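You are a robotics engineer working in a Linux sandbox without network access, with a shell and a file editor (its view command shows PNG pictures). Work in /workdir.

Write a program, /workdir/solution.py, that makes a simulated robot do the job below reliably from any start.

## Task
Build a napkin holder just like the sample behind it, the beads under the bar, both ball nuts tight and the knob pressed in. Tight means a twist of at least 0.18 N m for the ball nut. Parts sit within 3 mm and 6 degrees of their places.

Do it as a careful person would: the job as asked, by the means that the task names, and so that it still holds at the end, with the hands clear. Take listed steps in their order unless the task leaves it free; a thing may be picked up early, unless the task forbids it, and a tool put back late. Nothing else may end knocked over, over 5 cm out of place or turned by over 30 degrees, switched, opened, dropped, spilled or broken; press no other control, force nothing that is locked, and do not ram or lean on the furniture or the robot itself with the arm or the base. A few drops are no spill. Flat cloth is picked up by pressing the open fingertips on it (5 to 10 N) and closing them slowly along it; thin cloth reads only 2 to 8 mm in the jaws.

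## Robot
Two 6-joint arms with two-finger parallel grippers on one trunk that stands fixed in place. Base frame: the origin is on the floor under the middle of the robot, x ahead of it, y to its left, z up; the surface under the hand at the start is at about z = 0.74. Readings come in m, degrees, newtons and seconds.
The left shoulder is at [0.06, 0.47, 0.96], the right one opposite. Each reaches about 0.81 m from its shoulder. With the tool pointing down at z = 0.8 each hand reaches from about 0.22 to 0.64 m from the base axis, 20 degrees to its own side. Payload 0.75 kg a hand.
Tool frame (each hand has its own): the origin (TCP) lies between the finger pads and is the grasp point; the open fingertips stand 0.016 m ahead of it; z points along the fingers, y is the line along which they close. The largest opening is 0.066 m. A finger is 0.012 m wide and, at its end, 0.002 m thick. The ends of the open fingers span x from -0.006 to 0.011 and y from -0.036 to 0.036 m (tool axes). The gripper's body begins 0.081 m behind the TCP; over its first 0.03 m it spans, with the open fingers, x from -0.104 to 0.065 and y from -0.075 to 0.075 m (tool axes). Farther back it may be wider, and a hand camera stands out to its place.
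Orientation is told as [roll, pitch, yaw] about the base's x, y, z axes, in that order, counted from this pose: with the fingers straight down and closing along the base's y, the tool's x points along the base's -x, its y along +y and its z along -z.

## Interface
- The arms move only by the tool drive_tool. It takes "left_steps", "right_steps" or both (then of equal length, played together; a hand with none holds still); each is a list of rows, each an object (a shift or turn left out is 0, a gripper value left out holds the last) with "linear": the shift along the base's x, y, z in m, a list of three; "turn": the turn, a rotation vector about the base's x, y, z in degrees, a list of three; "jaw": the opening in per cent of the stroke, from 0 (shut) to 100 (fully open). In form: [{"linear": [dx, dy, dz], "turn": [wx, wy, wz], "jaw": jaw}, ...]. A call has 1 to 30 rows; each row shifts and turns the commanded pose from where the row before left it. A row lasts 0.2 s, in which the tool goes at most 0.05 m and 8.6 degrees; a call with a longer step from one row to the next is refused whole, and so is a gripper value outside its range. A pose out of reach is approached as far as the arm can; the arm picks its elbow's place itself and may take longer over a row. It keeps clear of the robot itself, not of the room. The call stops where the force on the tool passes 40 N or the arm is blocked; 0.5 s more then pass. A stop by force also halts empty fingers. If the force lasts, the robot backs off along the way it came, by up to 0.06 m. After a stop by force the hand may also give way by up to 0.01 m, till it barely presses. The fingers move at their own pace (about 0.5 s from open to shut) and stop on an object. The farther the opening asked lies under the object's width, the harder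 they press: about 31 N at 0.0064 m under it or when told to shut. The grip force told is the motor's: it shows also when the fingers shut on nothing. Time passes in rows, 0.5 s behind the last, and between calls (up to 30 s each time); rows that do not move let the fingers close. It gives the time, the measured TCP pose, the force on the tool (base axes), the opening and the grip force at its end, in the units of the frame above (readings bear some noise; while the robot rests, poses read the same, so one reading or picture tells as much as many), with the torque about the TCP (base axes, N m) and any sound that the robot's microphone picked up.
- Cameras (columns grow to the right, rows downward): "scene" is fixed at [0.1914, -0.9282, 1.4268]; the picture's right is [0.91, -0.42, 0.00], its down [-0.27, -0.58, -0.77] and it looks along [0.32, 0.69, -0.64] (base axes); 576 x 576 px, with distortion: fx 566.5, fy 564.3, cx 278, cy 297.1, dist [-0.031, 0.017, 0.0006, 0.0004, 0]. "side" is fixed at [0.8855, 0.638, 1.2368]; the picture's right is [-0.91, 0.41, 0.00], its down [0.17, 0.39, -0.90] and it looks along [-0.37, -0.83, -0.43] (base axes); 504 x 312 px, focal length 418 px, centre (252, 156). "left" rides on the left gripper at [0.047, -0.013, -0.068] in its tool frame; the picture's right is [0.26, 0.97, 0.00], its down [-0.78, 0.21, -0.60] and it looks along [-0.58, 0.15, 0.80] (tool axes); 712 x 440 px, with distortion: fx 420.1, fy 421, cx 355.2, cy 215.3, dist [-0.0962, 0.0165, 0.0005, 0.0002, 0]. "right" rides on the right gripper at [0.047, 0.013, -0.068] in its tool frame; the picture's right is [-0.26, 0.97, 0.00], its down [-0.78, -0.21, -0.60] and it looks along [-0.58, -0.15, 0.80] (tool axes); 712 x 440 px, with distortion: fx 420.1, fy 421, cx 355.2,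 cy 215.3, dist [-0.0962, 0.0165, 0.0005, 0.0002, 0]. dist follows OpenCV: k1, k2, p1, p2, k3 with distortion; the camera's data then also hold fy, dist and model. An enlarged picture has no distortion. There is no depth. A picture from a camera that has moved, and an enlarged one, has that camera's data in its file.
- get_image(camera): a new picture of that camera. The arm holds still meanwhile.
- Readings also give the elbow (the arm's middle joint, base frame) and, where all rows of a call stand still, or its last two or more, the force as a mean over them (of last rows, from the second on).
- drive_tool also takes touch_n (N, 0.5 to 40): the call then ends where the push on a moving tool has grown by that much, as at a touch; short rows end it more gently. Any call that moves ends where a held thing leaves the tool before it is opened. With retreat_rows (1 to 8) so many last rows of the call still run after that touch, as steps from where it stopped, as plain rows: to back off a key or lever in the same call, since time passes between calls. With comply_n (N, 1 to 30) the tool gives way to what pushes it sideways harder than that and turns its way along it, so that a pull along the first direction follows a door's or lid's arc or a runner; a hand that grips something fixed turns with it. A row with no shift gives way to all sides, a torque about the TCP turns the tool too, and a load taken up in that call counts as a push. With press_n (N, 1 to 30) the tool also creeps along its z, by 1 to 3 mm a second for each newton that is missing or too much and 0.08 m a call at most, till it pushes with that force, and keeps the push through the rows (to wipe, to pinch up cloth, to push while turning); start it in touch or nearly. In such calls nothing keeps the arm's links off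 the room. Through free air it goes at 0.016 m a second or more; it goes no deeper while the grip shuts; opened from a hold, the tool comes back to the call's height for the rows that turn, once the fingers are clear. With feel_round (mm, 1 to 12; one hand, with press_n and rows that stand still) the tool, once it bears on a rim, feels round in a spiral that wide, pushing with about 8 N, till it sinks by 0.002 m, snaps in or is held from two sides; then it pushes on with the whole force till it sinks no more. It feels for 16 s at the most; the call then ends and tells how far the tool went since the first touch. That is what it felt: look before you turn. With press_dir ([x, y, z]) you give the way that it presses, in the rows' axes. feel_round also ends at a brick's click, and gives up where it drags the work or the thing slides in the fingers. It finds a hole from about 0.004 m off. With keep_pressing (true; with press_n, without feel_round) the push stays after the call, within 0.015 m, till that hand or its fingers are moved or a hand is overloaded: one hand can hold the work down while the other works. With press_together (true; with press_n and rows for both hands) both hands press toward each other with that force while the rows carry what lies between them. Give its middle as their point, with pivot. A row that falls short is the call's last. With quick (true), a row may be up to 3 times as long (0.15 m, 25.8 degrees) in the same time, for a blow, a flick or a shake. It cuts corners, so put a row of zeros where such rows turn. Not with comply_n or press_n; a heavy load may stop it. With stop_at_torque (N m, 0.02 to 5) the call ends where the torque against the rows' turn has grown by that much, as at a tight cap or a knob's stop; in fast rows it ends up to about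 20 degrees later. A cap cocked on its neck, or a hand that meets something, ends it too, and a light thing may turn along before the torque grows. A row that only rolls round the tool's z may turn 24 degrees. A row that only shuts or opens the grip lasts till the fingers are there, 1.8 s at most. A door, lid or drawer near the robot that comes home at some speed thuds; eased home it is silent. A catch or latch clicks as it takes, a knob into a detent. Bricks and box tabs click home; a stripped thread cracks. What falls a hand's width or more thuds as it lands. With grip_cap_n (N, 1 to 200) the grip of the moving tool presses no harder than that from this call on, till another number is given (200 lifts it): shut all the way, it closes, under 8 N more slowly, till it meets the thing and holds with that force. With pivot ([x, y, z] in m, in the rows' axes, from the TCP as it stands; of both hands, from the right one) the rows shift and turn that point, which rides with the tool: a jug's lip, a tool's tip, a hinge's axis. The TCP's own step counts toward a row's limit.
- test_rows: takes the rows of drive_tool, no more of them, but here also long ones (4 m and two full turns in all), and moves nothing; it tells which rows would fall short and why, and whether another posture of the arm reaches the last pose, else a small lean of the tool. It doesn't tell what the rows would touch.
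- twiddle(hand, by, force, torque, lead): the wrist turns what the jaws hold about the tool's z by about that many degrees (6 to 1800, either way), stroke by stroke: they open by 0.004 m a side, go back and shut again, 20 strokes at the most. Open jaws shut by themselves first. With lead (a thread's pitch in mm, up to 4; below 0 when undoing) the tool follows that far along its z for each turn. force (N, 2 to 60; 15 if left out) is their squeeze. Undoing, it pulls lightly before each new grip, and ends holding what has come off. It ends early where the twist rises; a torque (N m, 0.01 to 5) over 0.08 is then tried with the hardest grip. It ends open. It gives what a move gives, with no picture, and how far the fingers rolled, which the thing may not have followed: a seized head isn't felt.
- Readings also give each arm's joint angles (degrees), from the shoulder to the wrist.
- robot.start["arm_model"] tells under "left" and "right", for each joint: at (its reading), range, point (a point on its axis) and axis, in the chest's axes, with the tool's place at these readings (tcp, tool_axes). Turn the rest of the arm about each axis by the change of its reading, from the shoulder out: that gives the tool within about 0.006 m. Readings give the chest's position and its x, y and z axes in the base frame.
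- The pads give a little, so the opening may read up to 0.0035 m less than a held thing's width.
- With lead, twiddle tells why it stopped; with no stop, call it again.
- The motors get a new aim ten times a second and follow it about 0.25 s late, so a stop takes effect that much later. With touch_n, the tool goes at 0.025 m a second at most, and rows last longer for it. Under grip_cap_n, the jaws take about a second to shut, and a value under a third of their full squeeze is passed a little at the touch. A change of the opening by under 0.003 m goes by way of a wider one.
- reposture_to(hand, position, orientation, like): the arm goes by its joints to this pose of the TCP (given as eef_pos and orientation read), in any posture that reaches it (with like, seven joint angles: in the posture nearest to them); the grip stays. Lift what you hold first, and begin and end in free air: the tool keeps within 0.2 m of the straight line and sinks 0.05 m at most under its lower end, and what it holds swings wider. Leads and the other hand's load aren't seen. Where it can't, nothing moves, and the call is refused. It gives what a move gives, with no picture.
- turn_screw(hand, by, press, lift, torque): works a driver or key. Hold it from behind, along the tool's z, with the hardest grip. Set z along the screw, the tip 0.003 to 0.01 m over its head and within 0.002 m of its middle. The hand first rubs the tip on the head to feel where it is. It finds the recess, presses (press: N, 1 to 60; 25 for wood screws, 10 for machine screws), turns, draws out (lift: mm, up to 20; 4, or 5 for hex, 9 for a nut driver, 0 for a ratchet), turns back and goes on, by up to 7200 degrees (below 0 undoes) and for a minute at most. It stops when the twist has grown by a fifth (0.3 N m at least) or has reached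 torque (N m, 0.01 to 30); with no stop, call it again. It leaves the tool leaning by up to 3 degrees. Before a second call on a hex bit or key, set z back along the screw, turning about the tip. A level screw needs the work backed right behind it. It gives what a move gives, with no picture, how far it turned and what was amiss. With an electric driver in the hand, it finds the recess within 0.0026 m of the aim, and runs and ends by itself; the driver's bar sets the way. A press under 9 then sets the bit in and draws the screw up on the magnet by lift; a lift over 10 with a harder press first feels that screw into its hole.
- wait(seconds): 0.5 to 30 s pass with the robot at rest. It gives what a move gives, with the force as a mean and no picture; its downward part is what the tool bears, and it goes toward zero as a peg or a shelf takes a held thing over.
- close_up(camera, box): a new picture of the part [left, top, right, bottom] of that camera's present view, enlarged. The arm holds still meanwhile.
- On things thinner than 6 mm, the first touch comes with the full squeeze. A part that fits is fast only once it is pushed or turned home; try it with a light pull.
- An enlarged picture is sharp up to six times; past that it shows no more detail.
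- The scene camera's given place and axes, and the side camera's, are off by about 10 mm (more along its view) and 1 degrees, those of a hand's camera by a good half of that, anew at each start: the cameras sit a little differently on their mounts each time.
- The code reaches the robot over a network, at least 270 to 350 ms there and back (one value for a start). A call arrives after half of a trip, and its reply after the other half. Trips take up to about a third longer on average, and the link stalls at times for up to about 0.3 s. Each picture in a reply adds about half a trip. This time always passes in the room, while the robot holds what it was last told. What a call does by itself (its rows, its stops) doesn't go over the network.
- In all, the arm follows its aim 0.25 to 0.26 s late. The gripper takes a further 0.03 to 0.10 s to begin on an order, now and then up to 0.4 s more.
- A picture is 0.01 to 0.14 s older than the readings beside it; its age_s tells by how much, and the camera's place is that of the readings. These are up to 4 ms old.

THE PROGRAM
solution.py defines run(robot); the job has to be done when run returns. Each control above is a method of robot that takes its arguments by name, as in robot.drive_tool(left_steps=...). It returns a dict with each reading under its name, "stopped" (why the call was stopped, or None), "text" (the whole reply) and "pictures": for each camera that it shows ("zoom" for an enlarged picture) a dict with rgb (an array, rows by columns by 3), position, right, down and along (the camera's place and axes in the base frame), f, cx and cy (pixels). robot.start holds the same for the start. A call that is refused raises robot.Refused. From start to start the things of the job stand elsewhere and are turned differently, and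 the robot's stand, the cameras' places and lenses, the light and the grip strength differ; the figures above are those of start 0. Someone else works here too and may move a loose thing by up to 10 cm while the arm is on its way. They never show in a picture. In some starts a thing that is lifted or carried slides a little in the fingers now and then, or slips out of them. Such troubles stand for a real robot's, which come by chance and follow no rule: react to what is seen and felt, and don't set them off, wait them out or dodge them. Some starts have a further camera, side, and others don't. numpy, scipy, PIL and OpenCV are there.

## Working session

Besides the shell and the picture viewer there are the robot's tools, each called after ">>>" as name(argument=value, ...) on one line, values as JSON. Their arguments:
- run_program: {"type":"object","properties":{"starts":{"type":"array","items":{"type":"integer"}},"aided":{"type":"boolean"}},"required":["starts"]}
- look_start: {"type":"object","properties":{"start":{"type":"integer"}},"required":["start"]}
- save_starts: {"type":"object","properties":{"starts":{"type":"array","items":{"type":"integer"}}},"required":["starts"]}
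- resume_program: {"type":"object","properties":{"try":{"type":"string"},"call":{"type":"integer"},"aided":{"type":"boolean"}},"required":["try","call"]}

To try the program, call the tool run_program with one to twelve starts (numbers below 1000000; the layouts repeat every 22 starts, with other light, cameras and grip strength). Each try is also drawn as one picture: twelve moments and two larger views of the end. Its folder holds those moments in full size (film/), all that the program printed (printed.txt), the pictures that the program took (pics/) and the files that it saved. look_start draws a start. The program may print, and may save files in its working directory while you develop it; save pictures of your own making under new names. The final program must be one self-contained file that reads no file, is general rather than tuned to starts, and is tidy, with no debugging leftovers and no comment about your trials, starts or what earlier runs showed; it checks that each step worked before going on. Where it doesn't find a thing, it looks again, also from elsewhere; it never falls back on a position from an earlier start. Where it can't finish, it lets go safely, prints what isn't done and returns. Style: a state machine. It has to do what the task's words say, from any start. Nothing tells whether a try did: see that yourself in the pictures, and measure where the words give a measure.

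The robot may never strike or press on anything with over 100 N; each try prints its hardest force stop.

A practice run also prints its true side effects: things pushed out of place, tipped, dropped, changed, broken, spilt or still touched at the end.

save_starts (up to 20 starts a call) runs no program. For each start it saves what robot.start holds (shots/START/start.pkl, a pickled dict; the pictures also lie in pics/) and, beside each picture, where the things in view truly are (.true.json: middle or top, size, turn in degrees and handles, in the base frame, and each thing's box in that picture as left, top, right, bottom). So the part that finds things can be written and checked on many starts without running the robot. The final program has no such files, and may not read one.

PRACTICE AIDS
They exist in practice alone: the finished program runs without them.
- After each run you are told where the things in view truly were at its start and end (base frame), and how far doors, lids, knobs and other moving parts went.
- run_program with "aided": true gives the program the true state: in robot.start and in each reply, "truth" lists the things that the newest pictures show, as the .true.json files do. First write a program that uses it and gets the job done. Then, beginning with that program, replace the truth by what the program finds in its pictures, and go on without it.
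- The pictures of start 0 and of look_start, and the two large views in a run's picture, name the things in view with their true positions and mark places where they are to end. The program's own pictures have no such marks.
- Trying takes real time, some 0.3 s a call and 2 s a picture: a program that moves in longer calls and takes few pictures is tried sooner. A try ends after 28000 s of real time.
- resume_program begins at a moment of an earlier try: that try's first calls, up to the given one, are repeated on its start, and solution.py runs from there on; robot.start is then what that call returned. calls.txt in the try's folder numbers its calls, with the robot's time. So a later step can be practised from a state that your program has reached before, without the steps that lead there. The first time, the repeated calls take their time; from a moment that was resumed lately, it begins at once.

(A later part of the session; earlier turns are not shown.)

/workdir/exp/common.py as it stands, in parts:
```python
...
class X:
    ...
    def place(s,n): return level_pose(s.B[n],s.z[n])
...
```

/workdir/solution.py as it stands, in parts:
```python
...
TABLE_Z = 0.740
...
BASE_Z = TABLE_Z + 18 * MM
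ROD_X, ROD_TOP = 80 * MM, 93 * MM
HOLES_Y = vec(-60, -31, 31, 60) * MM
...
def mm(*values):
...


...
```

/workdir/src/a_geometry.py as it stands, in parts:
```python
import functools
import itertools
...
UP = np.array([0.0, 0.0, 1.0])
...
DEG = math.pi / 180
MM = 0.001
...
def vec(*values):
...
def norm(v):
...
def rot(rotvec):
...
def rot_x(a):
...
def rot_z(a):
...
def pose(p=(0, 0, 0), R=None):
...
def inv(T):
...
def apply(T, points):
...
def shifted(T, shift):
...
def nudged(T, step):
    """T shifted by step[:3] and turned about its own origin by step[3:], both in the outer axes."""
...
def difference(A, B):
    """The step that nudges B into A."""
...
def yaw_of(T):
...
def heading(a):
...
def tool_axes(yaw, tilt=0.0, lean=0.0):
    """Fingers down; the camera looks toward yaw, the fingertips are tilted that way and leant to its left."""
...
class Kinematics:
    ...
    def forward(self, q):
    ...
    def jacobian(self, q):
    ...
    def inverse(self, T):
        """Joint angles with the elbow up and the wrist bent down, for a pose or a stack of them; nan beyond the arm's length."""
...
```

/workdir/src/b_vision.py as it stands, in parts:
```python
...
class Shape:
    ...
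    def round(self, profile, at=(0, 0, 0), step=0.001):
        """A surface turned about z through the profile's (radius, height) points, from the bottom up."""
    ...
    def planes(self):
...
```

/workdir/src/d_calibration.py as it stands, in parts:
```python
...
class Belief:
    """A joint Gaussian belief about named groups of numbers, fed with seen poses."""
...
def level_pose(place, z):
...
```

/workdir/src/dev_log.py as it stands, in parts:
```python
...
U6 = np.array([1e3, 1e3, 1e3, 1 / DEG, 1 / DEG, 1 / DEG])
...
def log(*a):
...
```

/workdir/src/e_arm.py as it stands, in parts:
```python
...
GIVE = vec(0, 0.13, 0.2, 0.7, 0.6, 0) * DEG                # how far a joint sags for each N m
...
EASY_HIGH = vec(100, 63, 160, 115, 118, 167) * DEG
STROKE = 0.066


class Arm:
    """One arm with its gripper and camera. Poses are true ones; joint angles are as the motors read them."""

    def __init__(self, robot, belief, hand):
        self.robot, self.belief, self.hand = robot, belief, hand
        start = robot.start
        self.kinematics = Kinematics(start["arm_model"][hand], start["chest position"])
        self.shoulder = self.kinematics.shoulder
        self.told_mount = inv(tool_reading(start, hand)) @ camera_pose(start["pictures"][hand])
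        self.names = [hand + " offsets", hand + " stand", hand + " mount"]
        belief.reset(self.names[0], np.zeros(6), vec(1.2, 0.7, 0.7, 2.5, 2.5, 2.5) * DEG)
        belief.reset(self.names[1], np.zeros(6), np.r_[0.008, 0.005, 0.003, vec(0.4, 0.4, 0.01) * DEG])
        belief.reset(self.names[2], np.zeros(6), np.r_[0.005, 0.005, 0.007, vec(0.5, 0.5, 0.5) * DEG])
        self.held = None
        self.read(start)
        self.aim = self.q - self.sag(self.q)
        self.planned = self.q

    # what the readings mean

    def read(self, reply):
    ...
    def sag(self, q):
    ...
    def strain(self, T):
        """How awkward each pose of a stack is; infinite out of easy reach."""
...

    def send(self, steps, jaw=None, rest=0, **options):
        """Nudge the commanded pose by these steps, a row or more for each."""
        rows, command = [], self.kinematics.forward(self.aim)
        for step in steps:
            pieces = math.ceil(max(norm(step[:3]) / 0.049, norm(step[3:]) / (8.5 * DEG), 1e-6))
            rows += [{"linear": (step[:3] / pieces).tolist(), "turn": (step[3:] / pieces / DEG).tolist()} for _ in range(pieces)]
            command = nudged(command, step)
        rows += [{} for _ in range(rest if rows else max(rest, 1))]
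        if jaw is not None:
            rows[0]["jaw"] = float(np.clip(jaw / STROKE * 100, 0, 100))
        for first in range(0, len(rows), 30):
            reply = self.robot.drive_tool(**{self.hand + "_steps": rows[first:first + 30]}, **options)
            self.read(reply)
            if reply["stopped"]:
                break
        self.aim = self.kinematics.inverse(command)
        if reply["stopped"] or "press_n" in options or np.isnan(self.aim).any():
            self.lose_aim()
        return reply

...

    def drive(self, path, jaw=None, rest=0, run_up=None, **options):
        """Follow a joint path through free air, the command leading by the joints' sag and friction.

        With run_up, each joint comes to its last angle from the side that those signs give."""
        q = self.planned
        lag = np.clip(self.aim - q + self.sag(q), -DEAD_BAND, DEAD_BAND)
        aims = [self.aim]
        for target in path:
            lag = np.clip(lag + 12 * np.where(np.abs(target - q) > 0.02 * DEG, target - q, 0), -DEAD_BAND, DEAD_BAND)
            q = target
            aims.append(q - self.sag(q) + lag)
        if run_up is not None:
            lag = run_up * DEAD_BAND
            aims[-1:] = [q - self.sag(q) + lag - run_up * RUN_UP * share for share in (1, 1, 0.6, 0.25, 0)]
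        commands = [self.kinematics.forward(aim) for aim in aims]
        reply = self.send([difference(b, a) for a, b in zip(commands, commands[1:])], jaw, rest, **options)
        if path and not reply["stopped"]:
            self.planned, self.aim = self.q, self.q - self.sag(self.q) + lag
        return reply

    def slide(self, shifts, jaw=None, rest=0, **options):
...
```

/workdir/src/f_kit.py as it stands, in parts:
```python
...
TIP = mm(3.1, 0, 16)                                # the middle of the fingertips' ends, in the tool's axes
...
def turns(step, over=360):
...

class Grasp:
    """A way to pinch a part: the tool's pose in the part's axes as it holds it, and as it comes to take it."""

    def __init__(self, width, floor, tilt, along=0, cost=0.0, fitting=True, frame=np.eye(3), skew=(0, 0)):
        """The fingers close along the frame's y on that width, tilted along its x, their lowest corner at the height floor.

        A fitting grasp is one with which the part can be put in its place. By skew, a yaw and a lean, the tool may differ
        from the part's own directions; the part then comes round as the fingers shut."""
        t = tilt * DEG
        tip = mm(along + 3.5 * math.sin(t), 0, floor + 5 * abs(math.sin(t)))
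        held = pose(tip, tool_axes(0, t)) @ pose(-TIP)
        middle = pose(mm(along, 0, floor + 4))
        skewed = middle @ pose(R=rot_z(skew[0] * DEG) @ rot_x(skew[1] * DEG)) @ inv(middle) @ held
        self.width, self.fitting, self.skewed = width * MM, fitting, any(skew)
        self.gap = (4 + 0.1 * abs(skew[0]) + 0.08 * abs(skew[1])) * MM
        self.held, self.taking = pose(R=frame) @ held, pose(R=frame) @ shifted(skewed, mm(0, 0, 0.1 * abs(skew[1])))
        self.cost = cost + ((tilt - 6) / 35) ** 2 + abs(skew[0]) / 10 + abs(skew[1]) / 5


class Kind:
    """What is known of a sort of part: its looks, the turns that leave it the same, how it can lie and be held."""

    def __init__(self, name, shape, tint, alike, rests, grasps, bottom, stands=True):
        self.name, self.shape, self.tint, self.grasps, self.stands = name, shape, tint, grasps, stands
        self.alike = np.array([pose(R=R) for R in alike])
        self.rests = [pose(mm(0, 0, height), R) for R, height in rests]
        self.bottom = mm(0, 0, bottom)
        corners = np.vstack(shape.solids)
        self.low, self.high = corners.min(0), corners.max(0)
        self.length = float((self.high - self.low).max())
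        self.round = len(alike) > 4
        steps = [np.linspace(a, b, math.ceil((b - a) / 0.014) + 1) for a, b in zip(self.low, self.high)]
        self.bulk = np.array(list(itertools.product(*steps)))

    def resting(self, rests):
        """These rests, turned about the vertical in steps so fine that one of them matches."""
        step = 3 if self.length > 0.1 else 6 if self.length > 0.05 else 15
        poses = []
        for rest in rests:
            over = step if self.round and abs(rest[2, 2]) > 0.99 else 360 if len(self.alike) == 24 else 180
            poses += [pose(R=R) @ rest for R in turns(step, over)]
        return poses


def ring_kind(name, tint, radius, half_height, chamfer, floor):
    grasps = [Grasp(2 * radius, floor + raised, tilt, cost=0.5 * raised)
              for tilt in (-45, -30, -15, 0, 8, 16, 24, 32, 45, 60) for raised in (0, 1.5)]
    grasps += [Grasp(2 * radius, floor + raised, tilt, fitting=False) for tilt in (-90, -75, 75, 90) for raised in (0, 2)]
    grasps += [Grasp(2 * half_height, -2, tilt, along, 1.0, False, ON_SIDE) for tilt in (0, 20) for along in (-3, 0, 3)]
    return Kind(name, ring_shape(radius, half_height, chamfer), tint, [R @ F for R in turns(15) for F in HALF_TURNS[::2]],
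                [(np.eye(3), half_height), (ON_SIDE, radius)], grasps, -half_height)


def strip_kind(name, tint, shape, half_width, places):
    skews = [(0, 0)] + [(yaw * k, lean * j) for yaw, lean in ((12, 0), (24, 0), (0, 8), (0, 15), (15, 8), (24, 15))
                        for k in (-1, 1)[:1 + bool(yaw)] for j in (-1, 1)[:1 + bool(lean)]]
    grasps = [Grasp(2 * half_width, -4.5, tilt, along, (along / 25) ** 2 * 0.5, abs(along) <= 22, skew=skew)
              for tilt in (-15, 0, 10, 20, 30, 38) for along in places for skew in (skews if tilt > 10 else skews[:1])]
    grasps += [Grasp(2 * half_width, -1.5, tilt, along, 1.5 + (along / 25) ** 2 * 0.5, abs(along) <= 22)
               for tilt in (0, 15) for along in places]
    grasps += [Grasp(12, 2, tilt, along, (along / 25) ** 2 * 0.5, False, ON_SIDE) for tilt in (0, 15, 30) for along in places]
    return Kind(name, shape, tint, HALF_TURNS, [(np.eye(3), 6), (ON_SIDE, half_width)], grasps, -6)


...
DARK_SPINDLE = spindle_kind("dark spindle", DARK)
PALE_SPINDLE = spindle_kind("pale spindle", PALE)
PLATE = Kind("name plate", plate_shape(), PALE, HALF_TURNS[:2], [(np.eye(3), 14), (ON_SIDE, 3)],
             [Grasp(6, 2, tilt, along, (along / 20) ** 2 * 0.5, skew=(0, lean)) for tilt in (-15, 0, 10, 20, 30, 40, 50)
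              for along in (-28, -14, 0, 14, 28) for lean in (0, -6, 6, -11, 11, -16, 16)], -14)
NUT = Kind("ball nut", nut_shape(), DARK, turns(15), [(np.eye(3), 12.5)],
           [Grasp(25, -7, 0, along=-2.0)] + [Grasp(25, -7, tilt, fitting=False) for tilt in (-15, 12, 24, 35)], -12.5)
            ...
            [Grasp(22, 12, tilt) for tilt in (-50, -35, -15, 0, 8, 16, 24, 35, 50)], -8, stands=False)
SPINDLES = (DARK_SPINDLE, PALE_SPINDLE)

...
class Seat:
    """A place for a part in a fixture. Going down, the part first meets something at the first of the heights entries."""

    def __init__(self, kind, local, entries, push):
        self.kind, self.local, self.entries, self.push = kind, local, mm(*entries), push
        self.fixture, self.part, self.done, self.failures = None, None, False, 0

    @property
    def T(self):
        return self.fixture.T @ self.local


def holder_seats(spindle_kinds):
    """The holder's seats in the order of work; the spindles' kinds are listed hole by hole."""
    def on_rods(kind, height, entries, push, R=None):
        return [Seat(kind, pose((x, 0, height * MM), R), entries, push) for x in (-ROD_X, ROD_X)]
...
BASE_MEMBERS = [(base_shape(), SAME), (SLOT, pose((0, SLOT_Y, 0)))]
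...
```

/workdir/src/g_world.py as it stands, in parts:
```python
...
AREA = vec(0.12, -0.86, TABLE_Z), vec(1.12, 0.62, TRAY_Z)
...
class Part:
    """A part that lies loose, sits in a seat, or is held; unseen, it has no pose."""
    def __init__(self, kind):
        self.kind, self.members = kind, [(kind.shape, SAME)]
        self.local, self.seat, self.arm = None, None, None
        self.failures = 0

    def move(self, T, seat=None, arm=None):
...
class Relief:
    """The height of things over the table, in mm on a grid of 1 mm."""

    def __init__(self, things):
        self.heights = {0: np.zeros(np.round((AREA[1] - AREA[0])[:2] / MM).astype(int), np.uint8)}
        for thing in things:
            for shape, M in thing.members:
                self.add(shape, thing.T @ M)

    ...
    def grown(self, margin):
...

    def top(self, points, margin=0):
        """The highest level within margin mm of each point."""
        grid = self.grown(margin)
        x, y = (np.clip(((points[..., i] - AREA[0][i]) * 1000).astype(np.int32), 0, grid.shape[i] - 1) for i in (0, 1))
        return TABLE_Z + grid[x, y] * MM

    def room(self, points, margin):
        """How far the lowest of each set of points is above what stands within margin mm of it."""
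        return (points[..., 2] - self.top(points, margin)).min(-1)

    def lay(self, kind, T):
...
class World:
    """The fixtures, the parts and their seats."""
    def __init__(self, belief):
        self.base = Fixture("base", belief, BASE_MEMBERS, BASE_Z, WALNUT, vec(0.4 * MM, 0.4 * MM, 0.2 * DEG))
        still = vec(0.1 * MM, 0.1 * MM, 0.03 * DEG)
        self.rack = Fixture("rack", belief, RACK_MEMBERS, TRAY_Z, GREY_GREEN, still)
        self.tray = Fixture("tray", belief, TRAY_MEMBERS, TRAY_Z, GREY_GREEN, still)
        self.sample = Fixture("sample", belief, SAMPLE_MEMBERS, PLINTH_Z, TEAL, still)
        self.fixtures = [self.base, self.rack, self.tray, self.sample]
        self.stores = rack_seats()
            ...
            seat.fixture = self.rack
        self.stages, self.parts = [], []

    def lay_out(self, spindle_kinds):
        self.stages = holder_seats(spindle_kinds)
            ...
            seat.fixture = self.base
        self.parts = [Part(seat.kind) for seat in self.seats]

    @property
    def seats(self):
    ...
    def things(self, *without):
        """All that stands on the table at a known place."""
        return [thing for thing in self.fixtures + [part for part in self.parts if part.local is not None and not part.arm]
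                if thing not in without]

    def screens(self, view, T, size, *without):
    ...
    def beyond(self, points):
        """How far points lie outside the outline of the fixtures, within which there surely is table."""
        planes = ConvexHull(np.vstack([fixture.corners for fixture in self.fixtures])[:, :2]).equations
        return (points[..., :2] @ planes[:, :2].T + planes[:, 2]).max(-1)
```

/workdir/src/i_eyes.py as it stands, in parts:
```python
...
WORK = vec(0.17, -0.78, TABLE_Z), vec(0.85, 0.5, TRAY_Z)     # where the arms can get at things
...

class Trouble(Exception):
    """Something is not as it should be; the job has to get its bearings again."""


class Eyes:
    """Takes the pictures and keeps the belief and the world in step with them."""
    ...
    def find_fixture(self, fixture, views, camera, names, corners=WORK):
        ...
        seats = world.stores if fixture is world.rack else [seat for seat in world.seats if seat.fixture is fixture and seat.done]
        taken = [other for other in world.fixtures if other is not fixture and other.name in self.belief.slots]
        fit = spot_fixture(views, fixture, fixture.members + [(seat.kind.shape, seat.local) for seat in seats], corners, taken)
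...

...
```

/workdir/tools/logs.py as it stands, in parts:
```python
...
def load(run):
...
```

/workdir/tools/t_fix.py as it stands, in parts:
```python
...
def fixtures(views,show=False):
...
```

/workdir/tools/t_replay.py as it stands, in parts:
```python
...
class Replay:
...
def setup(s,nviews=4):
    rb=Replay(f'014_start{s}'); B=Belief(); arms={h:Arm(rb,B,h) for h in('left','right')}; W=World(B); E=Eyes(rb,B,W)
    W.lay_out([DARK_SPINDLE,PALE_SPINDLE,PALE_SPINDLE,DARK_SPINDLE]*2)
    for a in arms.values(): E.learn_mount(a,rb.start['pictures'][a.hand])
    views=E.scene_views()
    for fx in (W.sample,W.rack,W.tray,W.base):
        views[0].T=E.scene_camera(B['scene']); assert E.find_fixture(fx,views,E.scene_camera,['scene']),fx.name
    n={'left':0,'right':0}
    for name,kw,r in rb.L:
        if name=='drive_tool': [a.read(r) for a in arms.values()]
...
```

```bash
cd /workdir; python3 - <<'E'
import re
p='src/f_kit.py'; s=open(p).read()
a=s.index('class Grasp:'); b=s.index('class Kind:')
s=s[:a]+'''class Grasp:
    """A way to pinch a part: the tool's pose T in the part's axes, the width there, and the gap left beside it when open.

    With a fitting grasp the part can be put in its place. A skewed one turns into its plain one as the fingers shut."""

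    def __init__(self, T, width, cost=0.0, fitting=True, gap=4 * MM, plain=None):
        self.T, self.width, self.cost, self.fitting, self.gap, self.plain = T, width, cost, fitting, gap, plain or self


def pinch(width, floor, tilt, along=0, cost=0.0, fitting=True, frame=np.eye(3), skews=()):
    """Grasps that close along the frame's y, tilted along its x, with the fingers' lowest corner at the height floor."""
    t = tilt * DEG
    T = pose(mm(along + 3.5 * math.sin(t), 0, floor + 5 * abs(math.sin(t))), tool_axes(0, t)) @ pose(-TIP)
    plain = Grasp(pose(R=frame) @ T, width * MM, cost + ((tilt - 6) / 35) ** 2, fitting)
    grasps, middle = [plain], pose(mm(along, 0, floor + 4))
    for yaw, lean in skews:
        skewed = shifted(middle @ pose(R=rot_z(yaw * DEG) @ rot_x(lean * DEG)) @ inv(middle) @ T, mm(0, 0, 0.1 * abs(lean)))
        grasps.append(Grasp(pose(R=frame) @ skewed, plain.width, abs(yaw) / 10 + abs(lean) / 5, fitting,
                            (4 + 0.1 * abs(yaw) + 0.08 * abs(lean)) * MM, plain))
    return grasps


'''+s[b:]
s=s.replace('''        self.name, self.shape, self.tint, self.grasps, self.stands = name, shape, tint, grasps, stands
''','''        self.name, self.shape, self.tint, self.grasps, self.stands = name, shape, tint, sum(grasps, []), stands
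''')
a=s.index('def ring_kind'); b=s.index('SPINDLES = ')
body=s[a:b].replace('Grasp(','pinch(')
body=body.replace('''    skews = [(0, 0)] + [(yaw * k, lean * j) for yaw, lean in ((12, 0), (24, 0), (0, 8), (0, 15), (15, 8), (24, 15))
                        for k in (-1, 1)[:1 + bool(yaw)] for j in (-1, 1)[:1 + bool(lean)]]
''','''    skews = sorted({(yaw * k, lean * j) for yaw, lean in ((12, 0), (24, 0), (0, 8), (0, 15), (15, 8), (24, 15))
                    for k in (-1, 1) for j in (-1, 1)})
''').replace('''abs(along) <= 22, skew=skew)
              for tilt in (-15, 0, 10, 20, 30, 38) for along in places for skew in (skews if tilt > 10 else skews[:1])]''','''abs(along) <= 22, skews=skews * (tilt > 10))
              for tilt in (-15, 0, 10, 20, 30, 38) for along in places]''')
body=body.replace('''             [pinch(6, 2, tilt, along, (along / 20) ** 2 * 0.5, skew=(0, lean)) for tilt in (-15, 0, 10, 20, 30, 40, 50)
              for along in (-28, -14, 0, 14, 28) for lean in (0, -6, 6, -11, 11, -16, 16)], -14)''','''             [pinch(6, 2, tilt, along, (along / 20) ** 2 * 0.5, skews=[(0, lean) for lean in (-6, 6, -11, 11, -16, 16)])
              for tilt in (-15, 0, 10, 20, 30, 40, 50) for along in (-28, -14, 0, 14, 28)], -14)''')
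s=s[:a]+body+s[b:]
open(p,'w').write(s)

p='src/i_eyes.py'; s=open(p).read()
s=s.replace('''class Trouble(Exception):
    """Something is not as it should be; the job has to get its bearings again."""


''','')
s=s.replace("if other is not fixture and other.name in self.belief.slots]","if other is not fixture and other.found]")
open(p,'w').write(s)

p='src/g_world.py'; s=open(p).read()
s=s.replace('''    @property
    def T(self):
        return level_pose(self.belief[self.name], self.level)
''','''    @property
    def found(self):
        return self.name in self.belief.slots

    @property
    def T(self):
        return level_pose(self.belief[self.name], self.level)
''')
s=s.replace('''        self.local, self.seat, self.arm = None, None, None
        self.failures = 0
''','''        self.local, self.seat, self.arm = None, None, None
        self.grasp, self.failed = None, []      # how it is held, and the arms and grasps with which something went wrong
''')
s=s.replace('''    def __init__(self, things):
        self.heights = {0: np.zeros(np.round((AREA[1] - AREA[0])[:2] / MM).astype(int), np.uint8)}
''','''    def __init__(self, things, ground=None):
        size = np.round((AREA[1] - AREA[0])[:2] / MM).astype(int)
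        self.heights = {0: ground.heights[0].copy() if ground else np.zeros(size, np.uint8)}
''')
s=s.replace('''    def top(self, points, margin=0):
        """The highest level within margin mm of each point."""
        grid = self.grown(margin)
        x, y = (np.clip(((points[..., i] - AREA[0][i]) * 1000).astype(np.int32), 0, grid.shape[i] - 1) for i in (0, 1))
        return TABLE_Z + grid[x, y] * MM

    def room(self, points, margin):
        """How far the lowest of each set of points is above what stands within margin mm of it."""
        return (points[..., 2] - self.top(points, margin)).min(-1)
''','''    def cells(self, points):
        size = self.heights[0].shape
        x, y = (np.clip(((points[..., i] - AREA[0][i]) * 1000).astype(np.int32), 0, size[i] - 1) for i in (0, 1))
        return x * size[1] + y

    def top(self, points, margin=0):
        """The highest level within margin mm of each point."""
        return TABLE_Z + self.grown(margin).take(self.cells(points)) * MM

    def rooms(self, points, *margins):
        """For each margin, how far the lowest of each set of points is above what stands within so many mm of it."""
        cells, heights = self.cells(points), ((points[..., 2] - TABLE_Z) / MM).astype(np.float32)
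        return [(heights - self.grown(margin).take(cells)).min(-1) * MM for margin in margins]
''')
s=s.replace('''        self.stages, self.parts = [], []

''','''        self.stages, self.parts, self.outline = [], [], None

''')
s=s.replace('''        self.parts = [Part(seat.kind) for seat in self.seats]
''','''        self.parts = [Part(seat.kind) for seat in self.seats]
        self.outline = ConvexHull(np.vstack([fixture.corners for fixture in self.fixtures])[:, :2]).equations
''')
s=s.replace('''        return [thing for thing in self.fixtures + [part for part in self.parts if part.local is not None and not part.arm]
                if thing not in without]
''','''        known = [fixture for fixture in self.fixtures if fixture.found]
        known += [part for part in self.parts if part.local is not None and not part.arm]
        return [thing for thing in known if thing not in without]
''')
s=s.replace('''        planes = ConvexHull(np.vstack([fixture.corners for fixture in self.fixtures])[:, :2]).equations
        return (points[..., :2] @ planes[:, :2].T + planes[:, 2]).max(-1)''','''        return (points[..., :2] @ self.outline[:, :2].T + self.outline[:, 2]).max(-1)''')
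open(p,'w').write(s)

p='src/e_arm.py'; s=open(p).read()
s=s.replace('''STROKE = 0.066

''','''STROKE = 0.066


class Trouble(Exception):
    """Something is not as it should be; the job has to get its bearings again."""

''')
s=s.replace('''        self.planned = self.q

    # what''','''        self.planned = self.q
        self.axis = -UP      # the commanded direction of the fingers

    # what''')
a=s.index('    def send('); b=s.index('    def drive(')
s=s[:a]+'''    def play(self, rows, jaw=None, rest=0, **options):
        """Drive these rows, then stand still for rest rows; a held part that is gone is struck from the world."""
        rows = rows + [{} for _ in range(rest if rows else max(rest, 1))]
        if jaw is not None:
            rows[0] = {**rows[0], "jaw": float(np.clip(jaw / STROKE * 100, 0, 100))}
        for first in range(0, len(rows), 30):
            reply = self.robot.drive_tool(**{self.hand + "_steps": rows[first:first + 30]}, **options)
            self.read(reply)
            log_reply(self, reply)  #dbg
            if reply["stopped"]:
                self.lose_aim()
                break
        part = self.held
        if part and self.width < part.grasp.width - 0.0045:
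            part.move(None)
            raise Trouble(f"the {part.kind.name} slipped out of the fingers")
        return reply

    def send(self, steps, jaw=None, rest=0, **options):
        """Nudge the commanded pose by these steps, a row or more for each."""
        rows, command = [], self.kinematics.forward(self.aim)
        for step in steps:
            pieces = math.ceil(max(norm(step[:3]) / 0.049, norm(step[3:]) / (8.5 * DEG), 1e-6))
            rows += [{"linear": (step[:3] / pieces).tolist(), "turn": (step[3:] / pieces / DEG).tolist()}] * pieces
            command, self.axis = nudged(command, step), rot(step[3:]) @ self.axis
        aim = self.kinematics.inverse(command)
        self.aim = self.aim if np.isnan(aim).any() else aim
        return self.play(rows, jaw, rest, **options)

    def lose_aim(self):
        """After the robot has changed its command by itself, tell it from how hard the tool is pushed."""
        self.planned = self.q
        self.aim = self.q - self.sag(self.q) - GIVE * 1.4 * (self.kinematics.jacobian(self.q)[:3].T @ self.force)
        self.axis = self.kinematics.forward(self.aim)[:3, 2]

    def roll(self, angle, rate, **options):
        """Turn the last joint alone by the angle, at most by rate in each row."""
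        count = math.ceil(abs(angle) / rate)
        self.aim, self.planned = (q + vec(0, 0, 0, 0, 0, angle) for q in (self.aim, self.planned))
        return self.play([{"turn": (self.axis * angle / count / DEG).tolist()}] * count, **options)

    def bear(self, force, **options):
        """Move the command so that the tool, if it is blocked, presses down the harder by that force, and not sideways."""
        change = GIVE * (self.kinematics.jacobian(self.q)[:3].T @ (-UP * force))
        commands = [self.kinematics.forward(self.aim + change * share) for share in np.linspace(0, 1, 2 + int(abs(force) / 8))]
        return self.send([difference(b, a) for a, b in zip(commands, commands[1:])], **options)

'''+s[b:]
s=s.replace('''        if path and not reply["stopped"]:
            self.planned, self.aim = self.q, self.q - self.sag(self.q) + lag
        return reply
''','''        if reply["stopped"]:
            raise Trouble(reply["stopped"])
        self.planned, self.aim = self.q, self.q - self.sag(self.q) + lag
''')
open(p,'w').write(s)
E
cat > src/j_planner.py <<'E'


# ---------------------------------------------------------------- choosing grasps and routes


def finger_points():
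    """Points on the fingers, y counted from the pads: with each its side, and whether it is taken with the fingers open."""
    rows, knots = [], (-62, -34, -28, 16)
    for z in (16, 11, 4, -6, -18, -30, -45, -62):
        back, front, inner, outer = (np.interp(z, knots, values) for values in (
            (-24, -19, -17.5, -1.9), (26, 24, 17, 8.1), (5, 4.5, 4.2, 0), (36, 33, 21, 1.6)))
        rows += [(x * MM, side * y * MM, z * MM, side, opened) for x in np.linspace(back, front, 3 + (z < -10)) for side in (-1, 1)
                 for y, opened in ((inner, 0), ((inner + outer) / 2, 0.5), (outer, 1))]
    return np.array(rows)


FINGERS = finger_points()
BODY = np.array([(x, y, z) for xs, half, z in (((-35, -17, 0, 17, 35), 75, -81), ((-104, -86, -68, -50), 38, -92),
                                               ((30, 48, 67), 38, -66), ((85,), 38, -105))
                 for x in xs for y in np.linspace(-half, half, half // 9 + 1)]) * MM
RODS = np.array([(-ROD_X, 0, 0), (ROD_X, 0, 0)])
HOLES = np.array([(x, y, 0) for x in (-ROD_X, ROD_X) for y in HOLES_Y])
UPRIGHT = np.array([pose(R=R) for R in turns(15)])
DETOUR = 4.0        # what it is worth to do without setting a part down on its way


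def spread_out(poses, points):
    """The points as each of a stack of poses places them."""
    return points @ poses[:, :3, :3].transpose(0, 2, 1) + poses[:, None, :3, 3]


def hand_points(poses, widths, gaps):
    sideways = FINGERS[:, 3] * (np.reshape(widths, (-1, 1)) / 2 + np.reshape(gaps, (-1, 1)) * FINGERS[:, 4])
    return spread_out(poses, FINGERS[:, :3]) + sideways[..., None] * poses[:, None, :3, 1], spread_out(poses, BODY)


def crowding(relief, poses, widths, gaps):
    """How little room the hand has at each pose; infinite where it has none."""
    fingers, body = hand_points(poses, widths, gaps)
    cost = np.zeros(len(poses))
    for room, weight in zip(relief.rooms(fingers, 0, 1, 2, 3, 7), (math.inf, 8, 3, 1.5, 0.5)):
        cost += np.where(room < -0.0006, weight, 0)
    for room, weight in zip(relief.rooms(body, 9, 19), (math.inf, 1)):
        cost += np.where(room < 0.003, weight, 0)
    return cost


def options(arm, poses, grasps, relief, lift, like=None):
    """For each grasp that the arm can make on a part at one of these poses, and lift from there: its cost and the tool's pose."""
    grasps = list(grasps)
    if not grasps:
        return {}
    tools = poses[None] @ np.array([grasp.T for grasp in grasps])[:, None]
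    cost = np.where(tools[..., 2, 2] < -0.3, 1 + tools[..., 2, 2], np.inf)
    for height, weight in ((0, 1.0), (lift + 0.015, 1.0)):
        live = np.isfinite(cost)
        cost[live] += weight * arm.strain(shifted(tools[live], UP * height))
    if like is not None:
        cost += 3 - (tools[..., :3, :3] * like[:3, :3]).sum((-1, -2))
    live = np.isfinite(cost)
    widths, gaps = np.array([(grasp.width, grasp.gap) for grasp in grasps])[np.nonzero(live)[0]].T
    cost[live] += crowding(relief, tools[live], widths, gaps)
    return {grasp: (cost[i, j], tools[i, j]) for i, (grasp, j) in enumerate(zip(grasps, cost.argmin(1))) if np.isfinite(cost[i, j])}


class Move:
    """A part to be taken with a grasp, and where it is to go: one of some poses, in a seat or free, for good or for now."""

    def __init__(self, cost, arm, part, grasp, taking):
        self.cost, self.arm, self.part, self.grasp, self.taking = cost, arm, part, grasp, taking
        self.effort = cost
        self.spot = self.seat = None
        self.final = False

    def to(self, cost, spot, seat=None, final=False):
        move = copy.copy(self)
        move.cost, move.spot, move.seat, move.final = self.cost + cost, spot, seat, final
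        return move


def cheapest(moves):
    return min((move for move in moves if move), key=lambda move: move.cost, default=None)


class Planner:
    """Chooses which arm takes which part in which way, and where the base has to stand for that."""

    def __init__(self, world, arms):
        self.world, self.arms = world, arms

    def distances(self, points):
        return np.stack([np.linalg.norm((points - arm.shoulder)[..., :2], axis=-1) for arm in self.arms])

    def takes(self, arm, part, relief, grasps=None, like=None):
        """The best way for the arm to get each plain grasp on the part."""
        if part.arm:
            grasp = Grasp(inv(part.local), part.grasp.width, 0.0, part.grasp.fitting)
            return {grasp: Move(0.0, arm, part, grasp, None)} if part.arm is arm else {}
        found = {}
        for grasp, (cost, T) in options(arm, part.T @ part.kind.alike, grasps or part.kind.grasps, relief, 0.022, like).items():
            plain = grasp.plain
            cost += plain.cost + grasp.cost * (grasp is not plain) + 2 * part.failed.count((arm, plain))
            found[plain] = cheapest([found.get(plain), Move(cost, arm, part, grasp, T)])
        return found

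    def all_takes(self, parts):
        """For each arm, the best way to get each plain grasp on any of the parts; and the relief with them all."""
        ground = Relief(self.world.things(*parts))
        lying = [part for part in parts if not part.arm]
        found = {arm: {} for arm in self.arms}
        for part in parts:
            relief = Relief([other for other in lying if other is not part], ground)
            for arm in self.arms:
                for plain, move in self.takes(arm, part, relief).items():
                    found[arm][plain] = cheapest([found[arm].get(plain), move])
        return found, Relief(lying, ground) if len(parts) > 1 else ground

    def releases(self, kind, spot, seat, topple):
        """The poses in which a part may be let go at a spot: as it is to lie, or aslant, so that it falls over into that."""
        if seat or not topple or kind is PLATE or kind is NUT:
            return spot @ kind.alike
        poses = [spot @ pose(R=rot(axis * angle * DEG)) for axis in np.eye(3)[:1 + kind.round] for angle in (-38, 38)]
        floor = apply(spot, kind.bulk)[:, 2].min()
        return np.vstack([shifted(T, UP * (floor - apply(T, kind.bulk)[:, 2].min())) @ kind.alike for T in poses])

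    def puts(self, takes, spot, seat, relief, topple=False):
        """The best of these takes that lets the part go at the spot."""
        if not takes:
            return None
        first = next(iter(takes.values()))
        lift = seat.entries[0] + 0.005 if seat else 0.022
        found = options(first.arm, self.releases(first.part.kind, spot, seat, topple), takes, relief, lift)
        return cheapest(takes[plain].to(cost + 2 * topple, T @ inv(plain.T), seat) for plain, (cost, T) in found.items())

    def spots(self, kind, arms, near, relief, allowed=None):
        """Free places within these arms' reach where a part can be left, the handiest first, as (pose, seat)."""
        world = self.world
        which = [self.arms.index(arm) for arm in arms]

        def score(points):
            distance = self.distances(points)[which]
            return (np.maximum(distance.max(0) - 0.44, 0) + np.maximum(0.36 - distance.min(0), 0)
                    + 0.1 * np.linalg.norm((points - near)[..., :2], axis=-1))
        if not kind.stands:
            sockets = [seat for seat in world.stores + world.seats if seat.kind in SPINDLES and kind in SPINDLES and not seat.part]
            return [(seat.T, seat) for seat in sorted(sockets, key=lambda seat: score(seat.T[:3, 3]))[:6]]
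        points = np.array(list(itertools.product(np.arange(WORK[0][0], 0.7, 0.015), np.arange(WORK[0][1], WORK[1][1], 0.015), [0])))
        points = points[world.beyond(points) < -0.005]
        points[:, 2] = relief.top(points)
        points = points[(points[:, 2] < BASE_Z + MM) & (relief.top(points, 19) < points[:, 2] + MM)]
        sole = np.array(list(itertools.product(*(np.linspace(a - 0.007, b + 0.007, int((b - a) / 0.009) + 3)
                                                 for a, b in zip(kind.low[:2], kind.high[:2])), [0])))
        found, chosen = [], []
        for point in points[np.argsort(score(points))[:900]]:
            if all(norm(point - other) > 0.028 for other in chosen):
                poses = np.array([pose(point, R) @ kind.rests[0] for R in turns(180 if kind.round else 20, 180)])
                soles = spread_out(poses, sole)
                free = ((np.abs(relief.top(soles, 7) - point[2]) < MM) & (np.abs(relief.top(soles) - point[2]) < MM)).all(1)
                free &= (world.beyond(soles) < 0.01).all(1) & (allowed(soles).all(1) if allowed else True)
                found += [(T, None) for T in poses[free]]
                chosen += [point] * int(free.any())
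                if len(chosen) == 10 or len(found) > 40:
                    break
        return found

    def route(self, seat):
        """The next move on the best way to fill a seat: straight into it, or to a place where the part is taken anew."""
        kind = seat.kind
        parts = [part for part in self.world.parts if part.kind is kind and not part.done and part.local is not None]
        takes, relief = self.all_takes([part for part in parts if part.arm] or parts)
        lift, best, seating = seat.entries[0] + 0.005, None, {}
        fitting = [grasp for grasp in kind.grasps if grasp.fitting and grasp.plain is grasp]
        for arm in self.arms:
            held = [grasp for grasp in takes[arm] if grasp.fitting and grasp not in fitting]
            seating[arm] = options(arm, seat.T @ kind.alike, fitting + held, relief, lift)
            best = cheapest([best] + [takes[arm][grasp].to(cost, seat.T, seat, True) for grasp, (cost, _) in seating[arm].items()
                                      if grasp in takes[arm]])
        for first, second in itertools.product(self.arms, repeat=2):
            onward = {grasp: cost + grasp.cost for grasp, (cost, _) in seating[second].items() if grasp in fitting}
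            if not takes[first] or not onward:
                continue
            least = DETOUR + cheapest(takes[first].values()).cost + min(onward.values())
            if best and best.cost < least + 1:
                continue
            for spot, socket in self.spots(kind, (first, second), seat.T[:3, 3], relief):
                again = options(second, spot @ kind.alike, onward, relief, 0.022) if socket is not seat else {}
                if again:
                    rest = DETOUR + min(cost + onward[grasp] for grasp, (cost, _) in again.items())
                    move = self.puts(takes[first], spot, socket, relief)
                    if not move or move.cost > cheapest(takes[first].values()).cost + 5:
                        move = cheapest([move, self.puts(takes[first], spot, socket, relief, True)])
                    best = cheapest([best, move and move.to(rest, move.spot, socket)])
        return best

    def stow(self, part, allowed=None):
        """The best move that leaves a part at a free and handy place."""
        takes, relief = self.all_takes([part])
        return cheapest(self.puts(takes[arm], spot, socket, relief, topple) for arm in self.arms if takes[arm]
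                        for spot, socket in self.spots(part.kind, [arm], part.T[:3, 3], relief, allowed)[:12]
                        for topple in (False, True))

    # bringing the base within reach

    def unhandiness(self, poses):
        """How badly the arms could work on the base at each of these poses."""
        world = self.world
        rods, holes = self.distances(spread_out(poses, RODS)), self.distances(spread_out(poses, HOLES))
        shared = np.minimum(holes.max(0).min(1), self.distances(np.array([seat.T[:3, 3] for seat in world.stores[:8]])).max(0).min())
        nut_side = self.distances(world.tray.T[:3, 3]).argmin()
        return (150 * np.maximum(rods.min(0) - 0.565, 0).sum(1) + 12 * np.maximum(rods[nut_side] - 0.565, 0).sum(1)
                + 50 * np.maximum(holes.min(0) - 0.635, 0).sum(1) + 50 * np.maximum(shared - 0.635, 0))

    def pulls(self):
        """The pulls on its rods that best bring the base within reach, each as the rod's index and the base's pose after it."""
        world = self.world
        fixed = Relief(world.fixtures[1:])
        loose = Relief([part for part in world.things(*world.fixtures) if not part.seat and part.T[2, 3] < TABLE_Z + 0.0215])
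        rim = BASE_MEMBERS[0][0].edges[:, 0]
        rim = rim[(np.abs(rim[:, 2]) < 1e-6) & (np.abs(rim[:, :2]) > mm(97, 77)).any(1)][::3]
        steps = np.array([0.015 * heading(a * DEG) for a in range(0, 360, 20)])
        poses, spent, histories = world.base.T[None], np.zeros(1), [[]]
        best = self.unhandiness(poses)[0] - 2.0, []
        for _ in range(16 * (best[0] > 0)):
            parent, rod, step = (index.ravel() for index in np.indices((len(poses), 2, len(steps))))
            lever_arm = np.einsum("nij,nj->ni", poses[parent, :3, :3], RODS[rod])
            grip = poses[parent, :3, 3] + lever_arm + steps[step]
            turn = np.cross(lever_arm, steps[step])[:, 2] / (0.11 ** 2 + ROD_X ** 2)
            new = poses[parent]
            new[:, :3, :3] = Rotation.from_rotvec(np.outer(turn, UP)).as_matrix() @ new[:, :3, :3]
            new[:, :3, 3] = grip - np.einsum("nij,nj->ni", new[:, :3, :3], RODS[rod])
            outline, far = spread_out(new, rim), self.distances(grip).min(0)
            cost = spent[parent] + 0.06 + 5 * np.maximum(far - 0.66, 0) + 0.15 * (loose.top(outline, 7) > TABLE_Z).any(1)
            cost += [0.5 * bool(histories[p] and histories[p][-1][0] != r) for p, r in zip(parent, rod)]
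            for margin, weight in ((3, 5.0), (7, 0.5), (15, 0.1)):
                cost += weight * (fixed.top(outline, margin) > TABLE_Z).any(1)
            cost += np.where((far > 0.73) | (world.beyond(outline).max(1) > 0.025), np.inf, 0)
            total = cost + self.unhandiness(new)
            order = np.argsort(total)[:np.isfinite(total).sum()]
            if not len(order):
                break
            cells = np.round(np.c_[new[order, :2, 3] / 0.008, np.arctan2(new[order, 1, 0], new[order, 0, 0]) / (4 * DEG)])
            order = order[np.sort(np.unique(cells, axis=0, return_index=True)[1])][:150]
            poses, spent, histories = new[order], cost[order], [histories[parent[i]] + [(rod[i], new[i])] for i in order]
            best = min(best, (total[order[0]], histories[0]), key=lambda item: item[0])
        return best[1]
E
sed -i 's/^import functools/import copy\nimport functools/' src/a_geometry.py
cat >> src/dev_log.py <<'E'


def log_reply(arm, reply):
    extra = {k: v for k, v in reply.items() if k not in ("text", "pictures", "truth", "stopped", "time") and not k.startswith(("left", "right", "chest"))}
    if reply["stopped"] or extra:
        log("  !", arm.hand, reply["stopped"], extra, arm.force, "w %.1f" % (arm.width * 1e3))
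E
cat > tools/t_cache.py <<'E'
# cache the worlds of the replayed layouts
from t_replay import *
import pickle
for s in map(int,sys.argv[1:]):
    W,E,arms=setup(s); B=E.belief
    pickle.dump((B.mean,B.covariance,B.slots,[(None if p.local is None else p.T,W.stores.index(p.seat) if p.seat else None) for p in W.parts]),open(f'/workdir/exp/world{s}.pkl','wb'))
    print(s,[p.kind.name for p in W.parts if p.local is None],flush=True)
E
python3 - <<'E'
p='/workdir/tools/t_replay.py'; s=open(p).read()
s=s.replace("    W.lay_out([DARK_SPINDLE,PALE_SPINDLE,PALE_SPINDLE,DARK_SPINDLE]*2)\n","")
s=s.replace("    n={'left':0,'right':0}\n","    W.lay_out([DARK_SPINDLE,PALE_SPINDLE,PALE_SPINDLE,DARK_SPINDLE]*2)\n    n={'left':0,'right':0}\n")
open(p,'w').write(s)
E
cd tools; (python3 t_cache.py 3 11 12 13 14 15 | grep -v "^\[0\]" &  python3 t_cache.py 16 17 18 19 20 21 | grep -v "^\[0\]"; wait)
```

```text
3 []
11 []
12 []
13 []
14 []
15 []
16 []
17 []
18 []
19 []
20 []
21 []
```

```bash
cd /workdir/tools; cat > t_plan.py <<'E'
from t_replay import *
import pickle
def cached(s):
    rb=Replay(f'014_start{s}'); B=Belief(); arms=[Arm(rb,B,h) for h in('left','right')]; W=World(B); E=Eyes(rb,B,W)
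    B.mean,B.covariance,B.slots,parts=pickle.load(open(f'/workdir/exp/world{s}.pkl','rb'))
    W.lay_out([DARK_SPINDLE,PALE_SPINDLE,PALE_SPINDLE,DARK_SPINDLE]*2)
    for p,(T,i) in zip(W.parts,parts): p.move(T,None if i is None else W.stores[i])
    return W,B,arms
def tilt(T): return math.degrees(math.acos(min(1,-T[2,2])))
if __name__=='__main__':
  for s in map(int,sys.argv[1:]):
    W,B,arms=cached(s); P=Planner(W,arms); t=time.time()
    u=P.unhandiness(W.base.T[None])[0]; pulls=P.pulls(); old=W.base.T
    if pulls: T=pulls[-1][1]; B.mean[B.slots['base']]=T[0,3],T[1,3],yaw_of(T)
    print('\n==',s,'unhandy %.1f -> %.1f'%(u,P.unhandiness(W.base.T[None])[0]),''.join(str(r) for r,_ in pulls),difference(W.base.T,old)*U6,'rods',P.distances(apply(W.base.T,RODS)).ravel(),'%.1fs'%(time.time()-t))
    n=0
    for stage in W.stages:
        out=[]
        for seat in sorted(stage,key=lambda seat:-norm(seat.T[:3,3]-W.rack.T[:3,3])):
            for k in range(3):
                if seat.part: seat.done=True; out.append('parked'); break
                m=P.route(seat)
                if not m: out.append('NONE'); break
                out.append('%s%.0f/%.0f(t%.0f)%s'%(m.arm.hand[0].upper(),m.effort,m.cost,tilt(m.taking),'' if m.final else '>'+('sock' if m.seat else '%.2f,%.2f,%.0f'%(*m.spot[:2,3],math.degrees(math.acos(min(1,abs(m.spot[2,2]))))))))
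                n+=1
                m.part.move(m.seat.T if m.seat else Relief(W.things(m.part)).lay(m.part.kind,m.spot),m.seat)
                if m.final: seat.done=True; break
        print('  ',stage[0].kind.name,*out)
    print('   moves',n,'%.1fs'%(time.time()-t))
E
(python3 t_plan.py 3 11 12 13 14 15 > /tmp/a.txt 2>&1 &  python3 t_plan.py 16 17 18 19 20 21 > /tmp/b.txt 2>&1; wait); cat /tmp/a.txt /tmp/b.txt
```

```text
== 3 unhandy 9.5 -> 0.0 1111 [-46.58 -13.36   0.     0.     0.    -6.66] rods [0.68 0.78 0.46 0.56] 0.7s
   bead L1/3(t32) R4/5(t45)
   bar R1/1(t0)
   dark spindle R4/4(t40) R4/4(t40) R2/2(t18) L0/4(t18)>sock R0/0(t6) L0/2(t18) L0/5(t18)>sock R0/0(t12) L0/0(t18) L0/6(t18)>sock R2/2(t18)
   name plate L5/10(t25)>0.38,0.05,0 R0/1(t20)
   rail R0/0(t0) NONE
   collar L1/2(t32) NONE
   ball nut R0/0(t0) R0/0(t0)
   knob R0/0(t0)
   moves 21 1.9s

== 11 unhandy 34.2 -> 0.0 0000000000 [-78.09 -74.18   0.     0.     0.   -31.52] rods [0.8  0.66 0.56 0.49] 0.7s
   bead L0/5(t8)>0.33,0.00,0 R0/1(t8) L1/2(t32)
   bar R1/2(t4)
   dark spindle L0/4(t18)>sock R0/0(t6) R4/4(t40) L4/4(t40) L0/5(t18)>sock R0/0(t12) L4/4(t40) L0/5(t18)>sock R0/0(t18) L0/1(t18) L0/0(t18)
   name plate L1/6(t10)>0.33,0.00,0 R0/1(t10)
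   rail R0/0(t10) L2/4(t38)
   collar R0/1(t8) L1/2(t32)
   ball nut R0/0(t0) R0/0(t0)
   knob R0/0(t0)
   moves 24 2.2s

== 12 unhandy 7.0 -> 0.2 111111 [-28.68 -73.33   0.     0.     0.     8.81] rods [0.76 0.63 0.45 0.57] 0.8s
   bead L0/6(t8)>0.39,0.02,0 R1/2(t24) L1/2(t24)
   bar R2/7(t28)>0.57,-0.34,0 R1/1(t10)
   dark spindle L0/4(t12)>sock R0/0(t6) L0/4(t12)>sock R0/0(t6) L0/4(t12)>sock R0/0(t6) L0/4(t12)>sock R0/0(t6) L0/0(t12) L0/0(t18) L0/3(t18) L3/3(t28)
   name plate NONE
   rail R0/0(t0) R0/0(t3)
   collar L0/8(t8)>0.39,0.05,0 R3/4(t24) NONE
   ball nut R0/0(t0) R0/0(t0)
   knob R0/0(t8)
   moves 24 2.5s

== 13 unhandy 48.1 -> 0.0 111110000000 [-141.35  -74.51    0.      0.      0.    -10.98] rods [0.73 0.63 0.56 0.46] 0.8s
   bead L1/2(t24) L0/5(t8)>0.35,0.02,0 R0/1(t16)
   bar R3/3(t9)
   dark spindle L4/4(t40) L0/4(t12)>sock R0/0(t6) L3/4(t28) L0/4(t12)>sock R0/0(t6) L0/0(t18) L0/0(t12) L4/4(t40) L3/4(t28)
   name plate L3/3(t21)
   rail R0/0(t0) R0/0(t10)
   collar R0/1(t16) R1/2(t32)
   ball nut R0/0(t0) R0/0(t0)
   knob R0/0(t0)
   moves 22 2.1s

== 14 unhandy 2.2 -> 0.0 0 [ -4.33 -12.47   0.     0.     0.     2.3 ] rods [0.62 0.76 0.56 0.48] 0.7s
   bead R3/5(t45) L0/1(t16)
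   bar R1/1(t0)
   dark spindle R4/4(t40) R2/2(t18) R4/4(t28) L0/4(t12)>sock R0/0(t6) L0/0(t12) L0/0(t18) L0/1(t18) L0/1(t18)
   name plate L1/2(t20)
   rail R0/0(t0) R5/5(t30)
   collar R0/1(t8) NONE
   ball nut R0/0(t0) R0/0(t0)
   knob R0/0(t0)
   moves 19 1.8s

== 15 unhandy 3.2 -> 0.0 000 [-24.49 -24.48   0.     0.     0.     6.94] rods [0.58 0.71 0.56 0.43] 0.7s
   bead L3/5(t45) L1/1(t8)
   bar R1/1(t1)
   dark spindle L3/3(t28) R3/4(t40) L0/4(t6)>sock R0/0(t6) L0/4(t6)>sock R0/0(t6) L0/0(t6) L0/0(t6) L0/0(t12) L0/0(t18)
   name plate L1/1(t20)
   rail R0/0(t1) R0/0(t10)
   collar L2/3(t45) L9/10(t45)
   ball nut R0/0(t0) R0/0(t0)
   knob R0/0(t0)
   moves 21 1.8s

== 16 unhandy 0.7 -> 0.7  [0. 0. 0. 0. 0. 0.] rods [0.68 0.83 0.55 0.48] 0.0s
   bead R4/6(t45) L2/3(t32)
   bar R1/1(t0)
   dark spindle R4/4(t40) R2/2(t18) R4/4(t40) L0/6(t6)>sock R2/2(t18) L3/3(t28) L3/3(t28) L4/5(t40) L4/4(t40)
   name plate L1/5(t20)>0.29,-0.03,0 R0/0(t0)
   rail R0/0(t10) R0/7(t0)>0.44,-0.36,38 R0/0(t0)
   collar R0/1(t0) R1/1(t8)
   ball nut R0/0(t0) R0/0(t0)
   knob R0/0(t0)
   moves 22 1.8s

== 17 unhandy 13.4 -> 0.0 11111 [-49.79 -36.65   0.     0.     0.   -13.1 ] rods [0.64 0.74 0.46 0.56] 0.7s
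   bead R4/6(t45) L1/2(t24)
   bar R1/1(t0)
   dark spindle R4/4(t40) L4/4(t40) R2/2(t18) L3/5(t28) L4/5(t40) L0/0(t18) L4/4(t40) L0/0(t12)
   name plate L1/5(t10)>0.29,-0.01,0 R0/0(t0)
   rail R0/0(t10) R1/1(t10)
   collar R0/1(t16) NONE
   ball nut R0/0(t0) R0/0(t0)
   knob R0/0(t0)
   moves 19 1.8s

== 18 unhandy 0.0 -> 0.0  [0. 0. 0. 0. 0. 0.] rods [0.62 0.69 0.44 0.55] 0.0s
   bead L1/2(t24) L3/5(t45)
   bar R5/6(t14)
   dark spindle R3/3(t28) R4/4(t28) R0/1(t18) R4/5(t40) L0/0(t12) L3/3(t28) L0/0(t6) L0/1(t18)
   name plate L0/5(t0)>0.33,0.00,0 R0/0(t0)
   rail R0/0(t0) R0/0(t0)
   collar R6/7(t0) L5/9(t8)>0.26,0.00,0 R0/1(t8)
   ball nut R0/0(t0) R0/0(t0)
   knob R0/0(t0)
   moves 21 1.3s

== 19 unhandy 7.3 -> 0.0 1111 [-42.87 -11.99   0.     0.     0.    12.64] rods [0.85 0.74 0.44 0.56] 0.7s
   bead L0/5(t8)>0.35,0.00,0 R0/1(t8) L1/5(t8)>0.35,0.00,0 R0/1(t8)
   bar R1/1(t0)
   dark spindle R3/3(t28) R0/0(t18) R4/5(t40) R3/3(t28) R4/5(t40) L0/5(t18)>sock R0/0(t18) L0/5(t18)>sock R0/0(t18) L4/4(t40)
   name plate L4/8(t31)>0.33,-0.09,0 R0/0(t10)
   rail R0/0(t0) R0/0(t0)
   collar R0/1(t8) NONE
   ball nut R0/0(t0) R0/0(t0)
   knob R0/0(t0)
   moves 23 2.2s

== 20 unhandy 0.0 -> 0.0  [0. 0. 0. 0. 0. 0.] rods [0.75 0.89 0.55 0.49] 0.0s
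   bead R1/2(t32) R4/5(t45)
   bar R1/2(t9)
   dark spindle R0/0(t18) R0/0(t12) R3/3(t28) R0/0(t18) R3/3(t28) R4/5(t40) L0/4(t12)>sock R0/0(t12) L4/5(t40)
   name plate L2/6(t20)>0.30,0.02,0 R0/0(t10)
   rail R0/0(t0) R1/1(t35)
   collar R2/3(t32) L5/10(t45)>0.30,0.00,0 R0/1(t8)
   ball nut R0/0(t0) R0/0(t0)
   knob R0/0(t0)
   moves 22 1.3s

== 21 unhandy 0.2 -> 0.2  [0. 0. 0. 0. 0. 0.] rods [0.68 0.74 0.43 0.57] 0.0s
   bead R2/3(t32) L1/5(t0)>0.29,0.06,0 R0/1(t16)
   bar R0/1(t6)
   dark spindle R1/1(t18) R2/2(t18) R0/0(t12) R3/4(t40) L0/2(t18) L4/5(t40) L0/0(t18) L4/4(t40)
   name plate L0/5(t10)>0.29,-0.03,0 R0/0(t0)
   rail R0/0(t10) R0/0(t10)
   collar R0/1(t8) R0/1(t8)
   ball nut R0/0(t0) R0/0(t0)
   knob R0/0(t0)
   moves 21 1.2s
```

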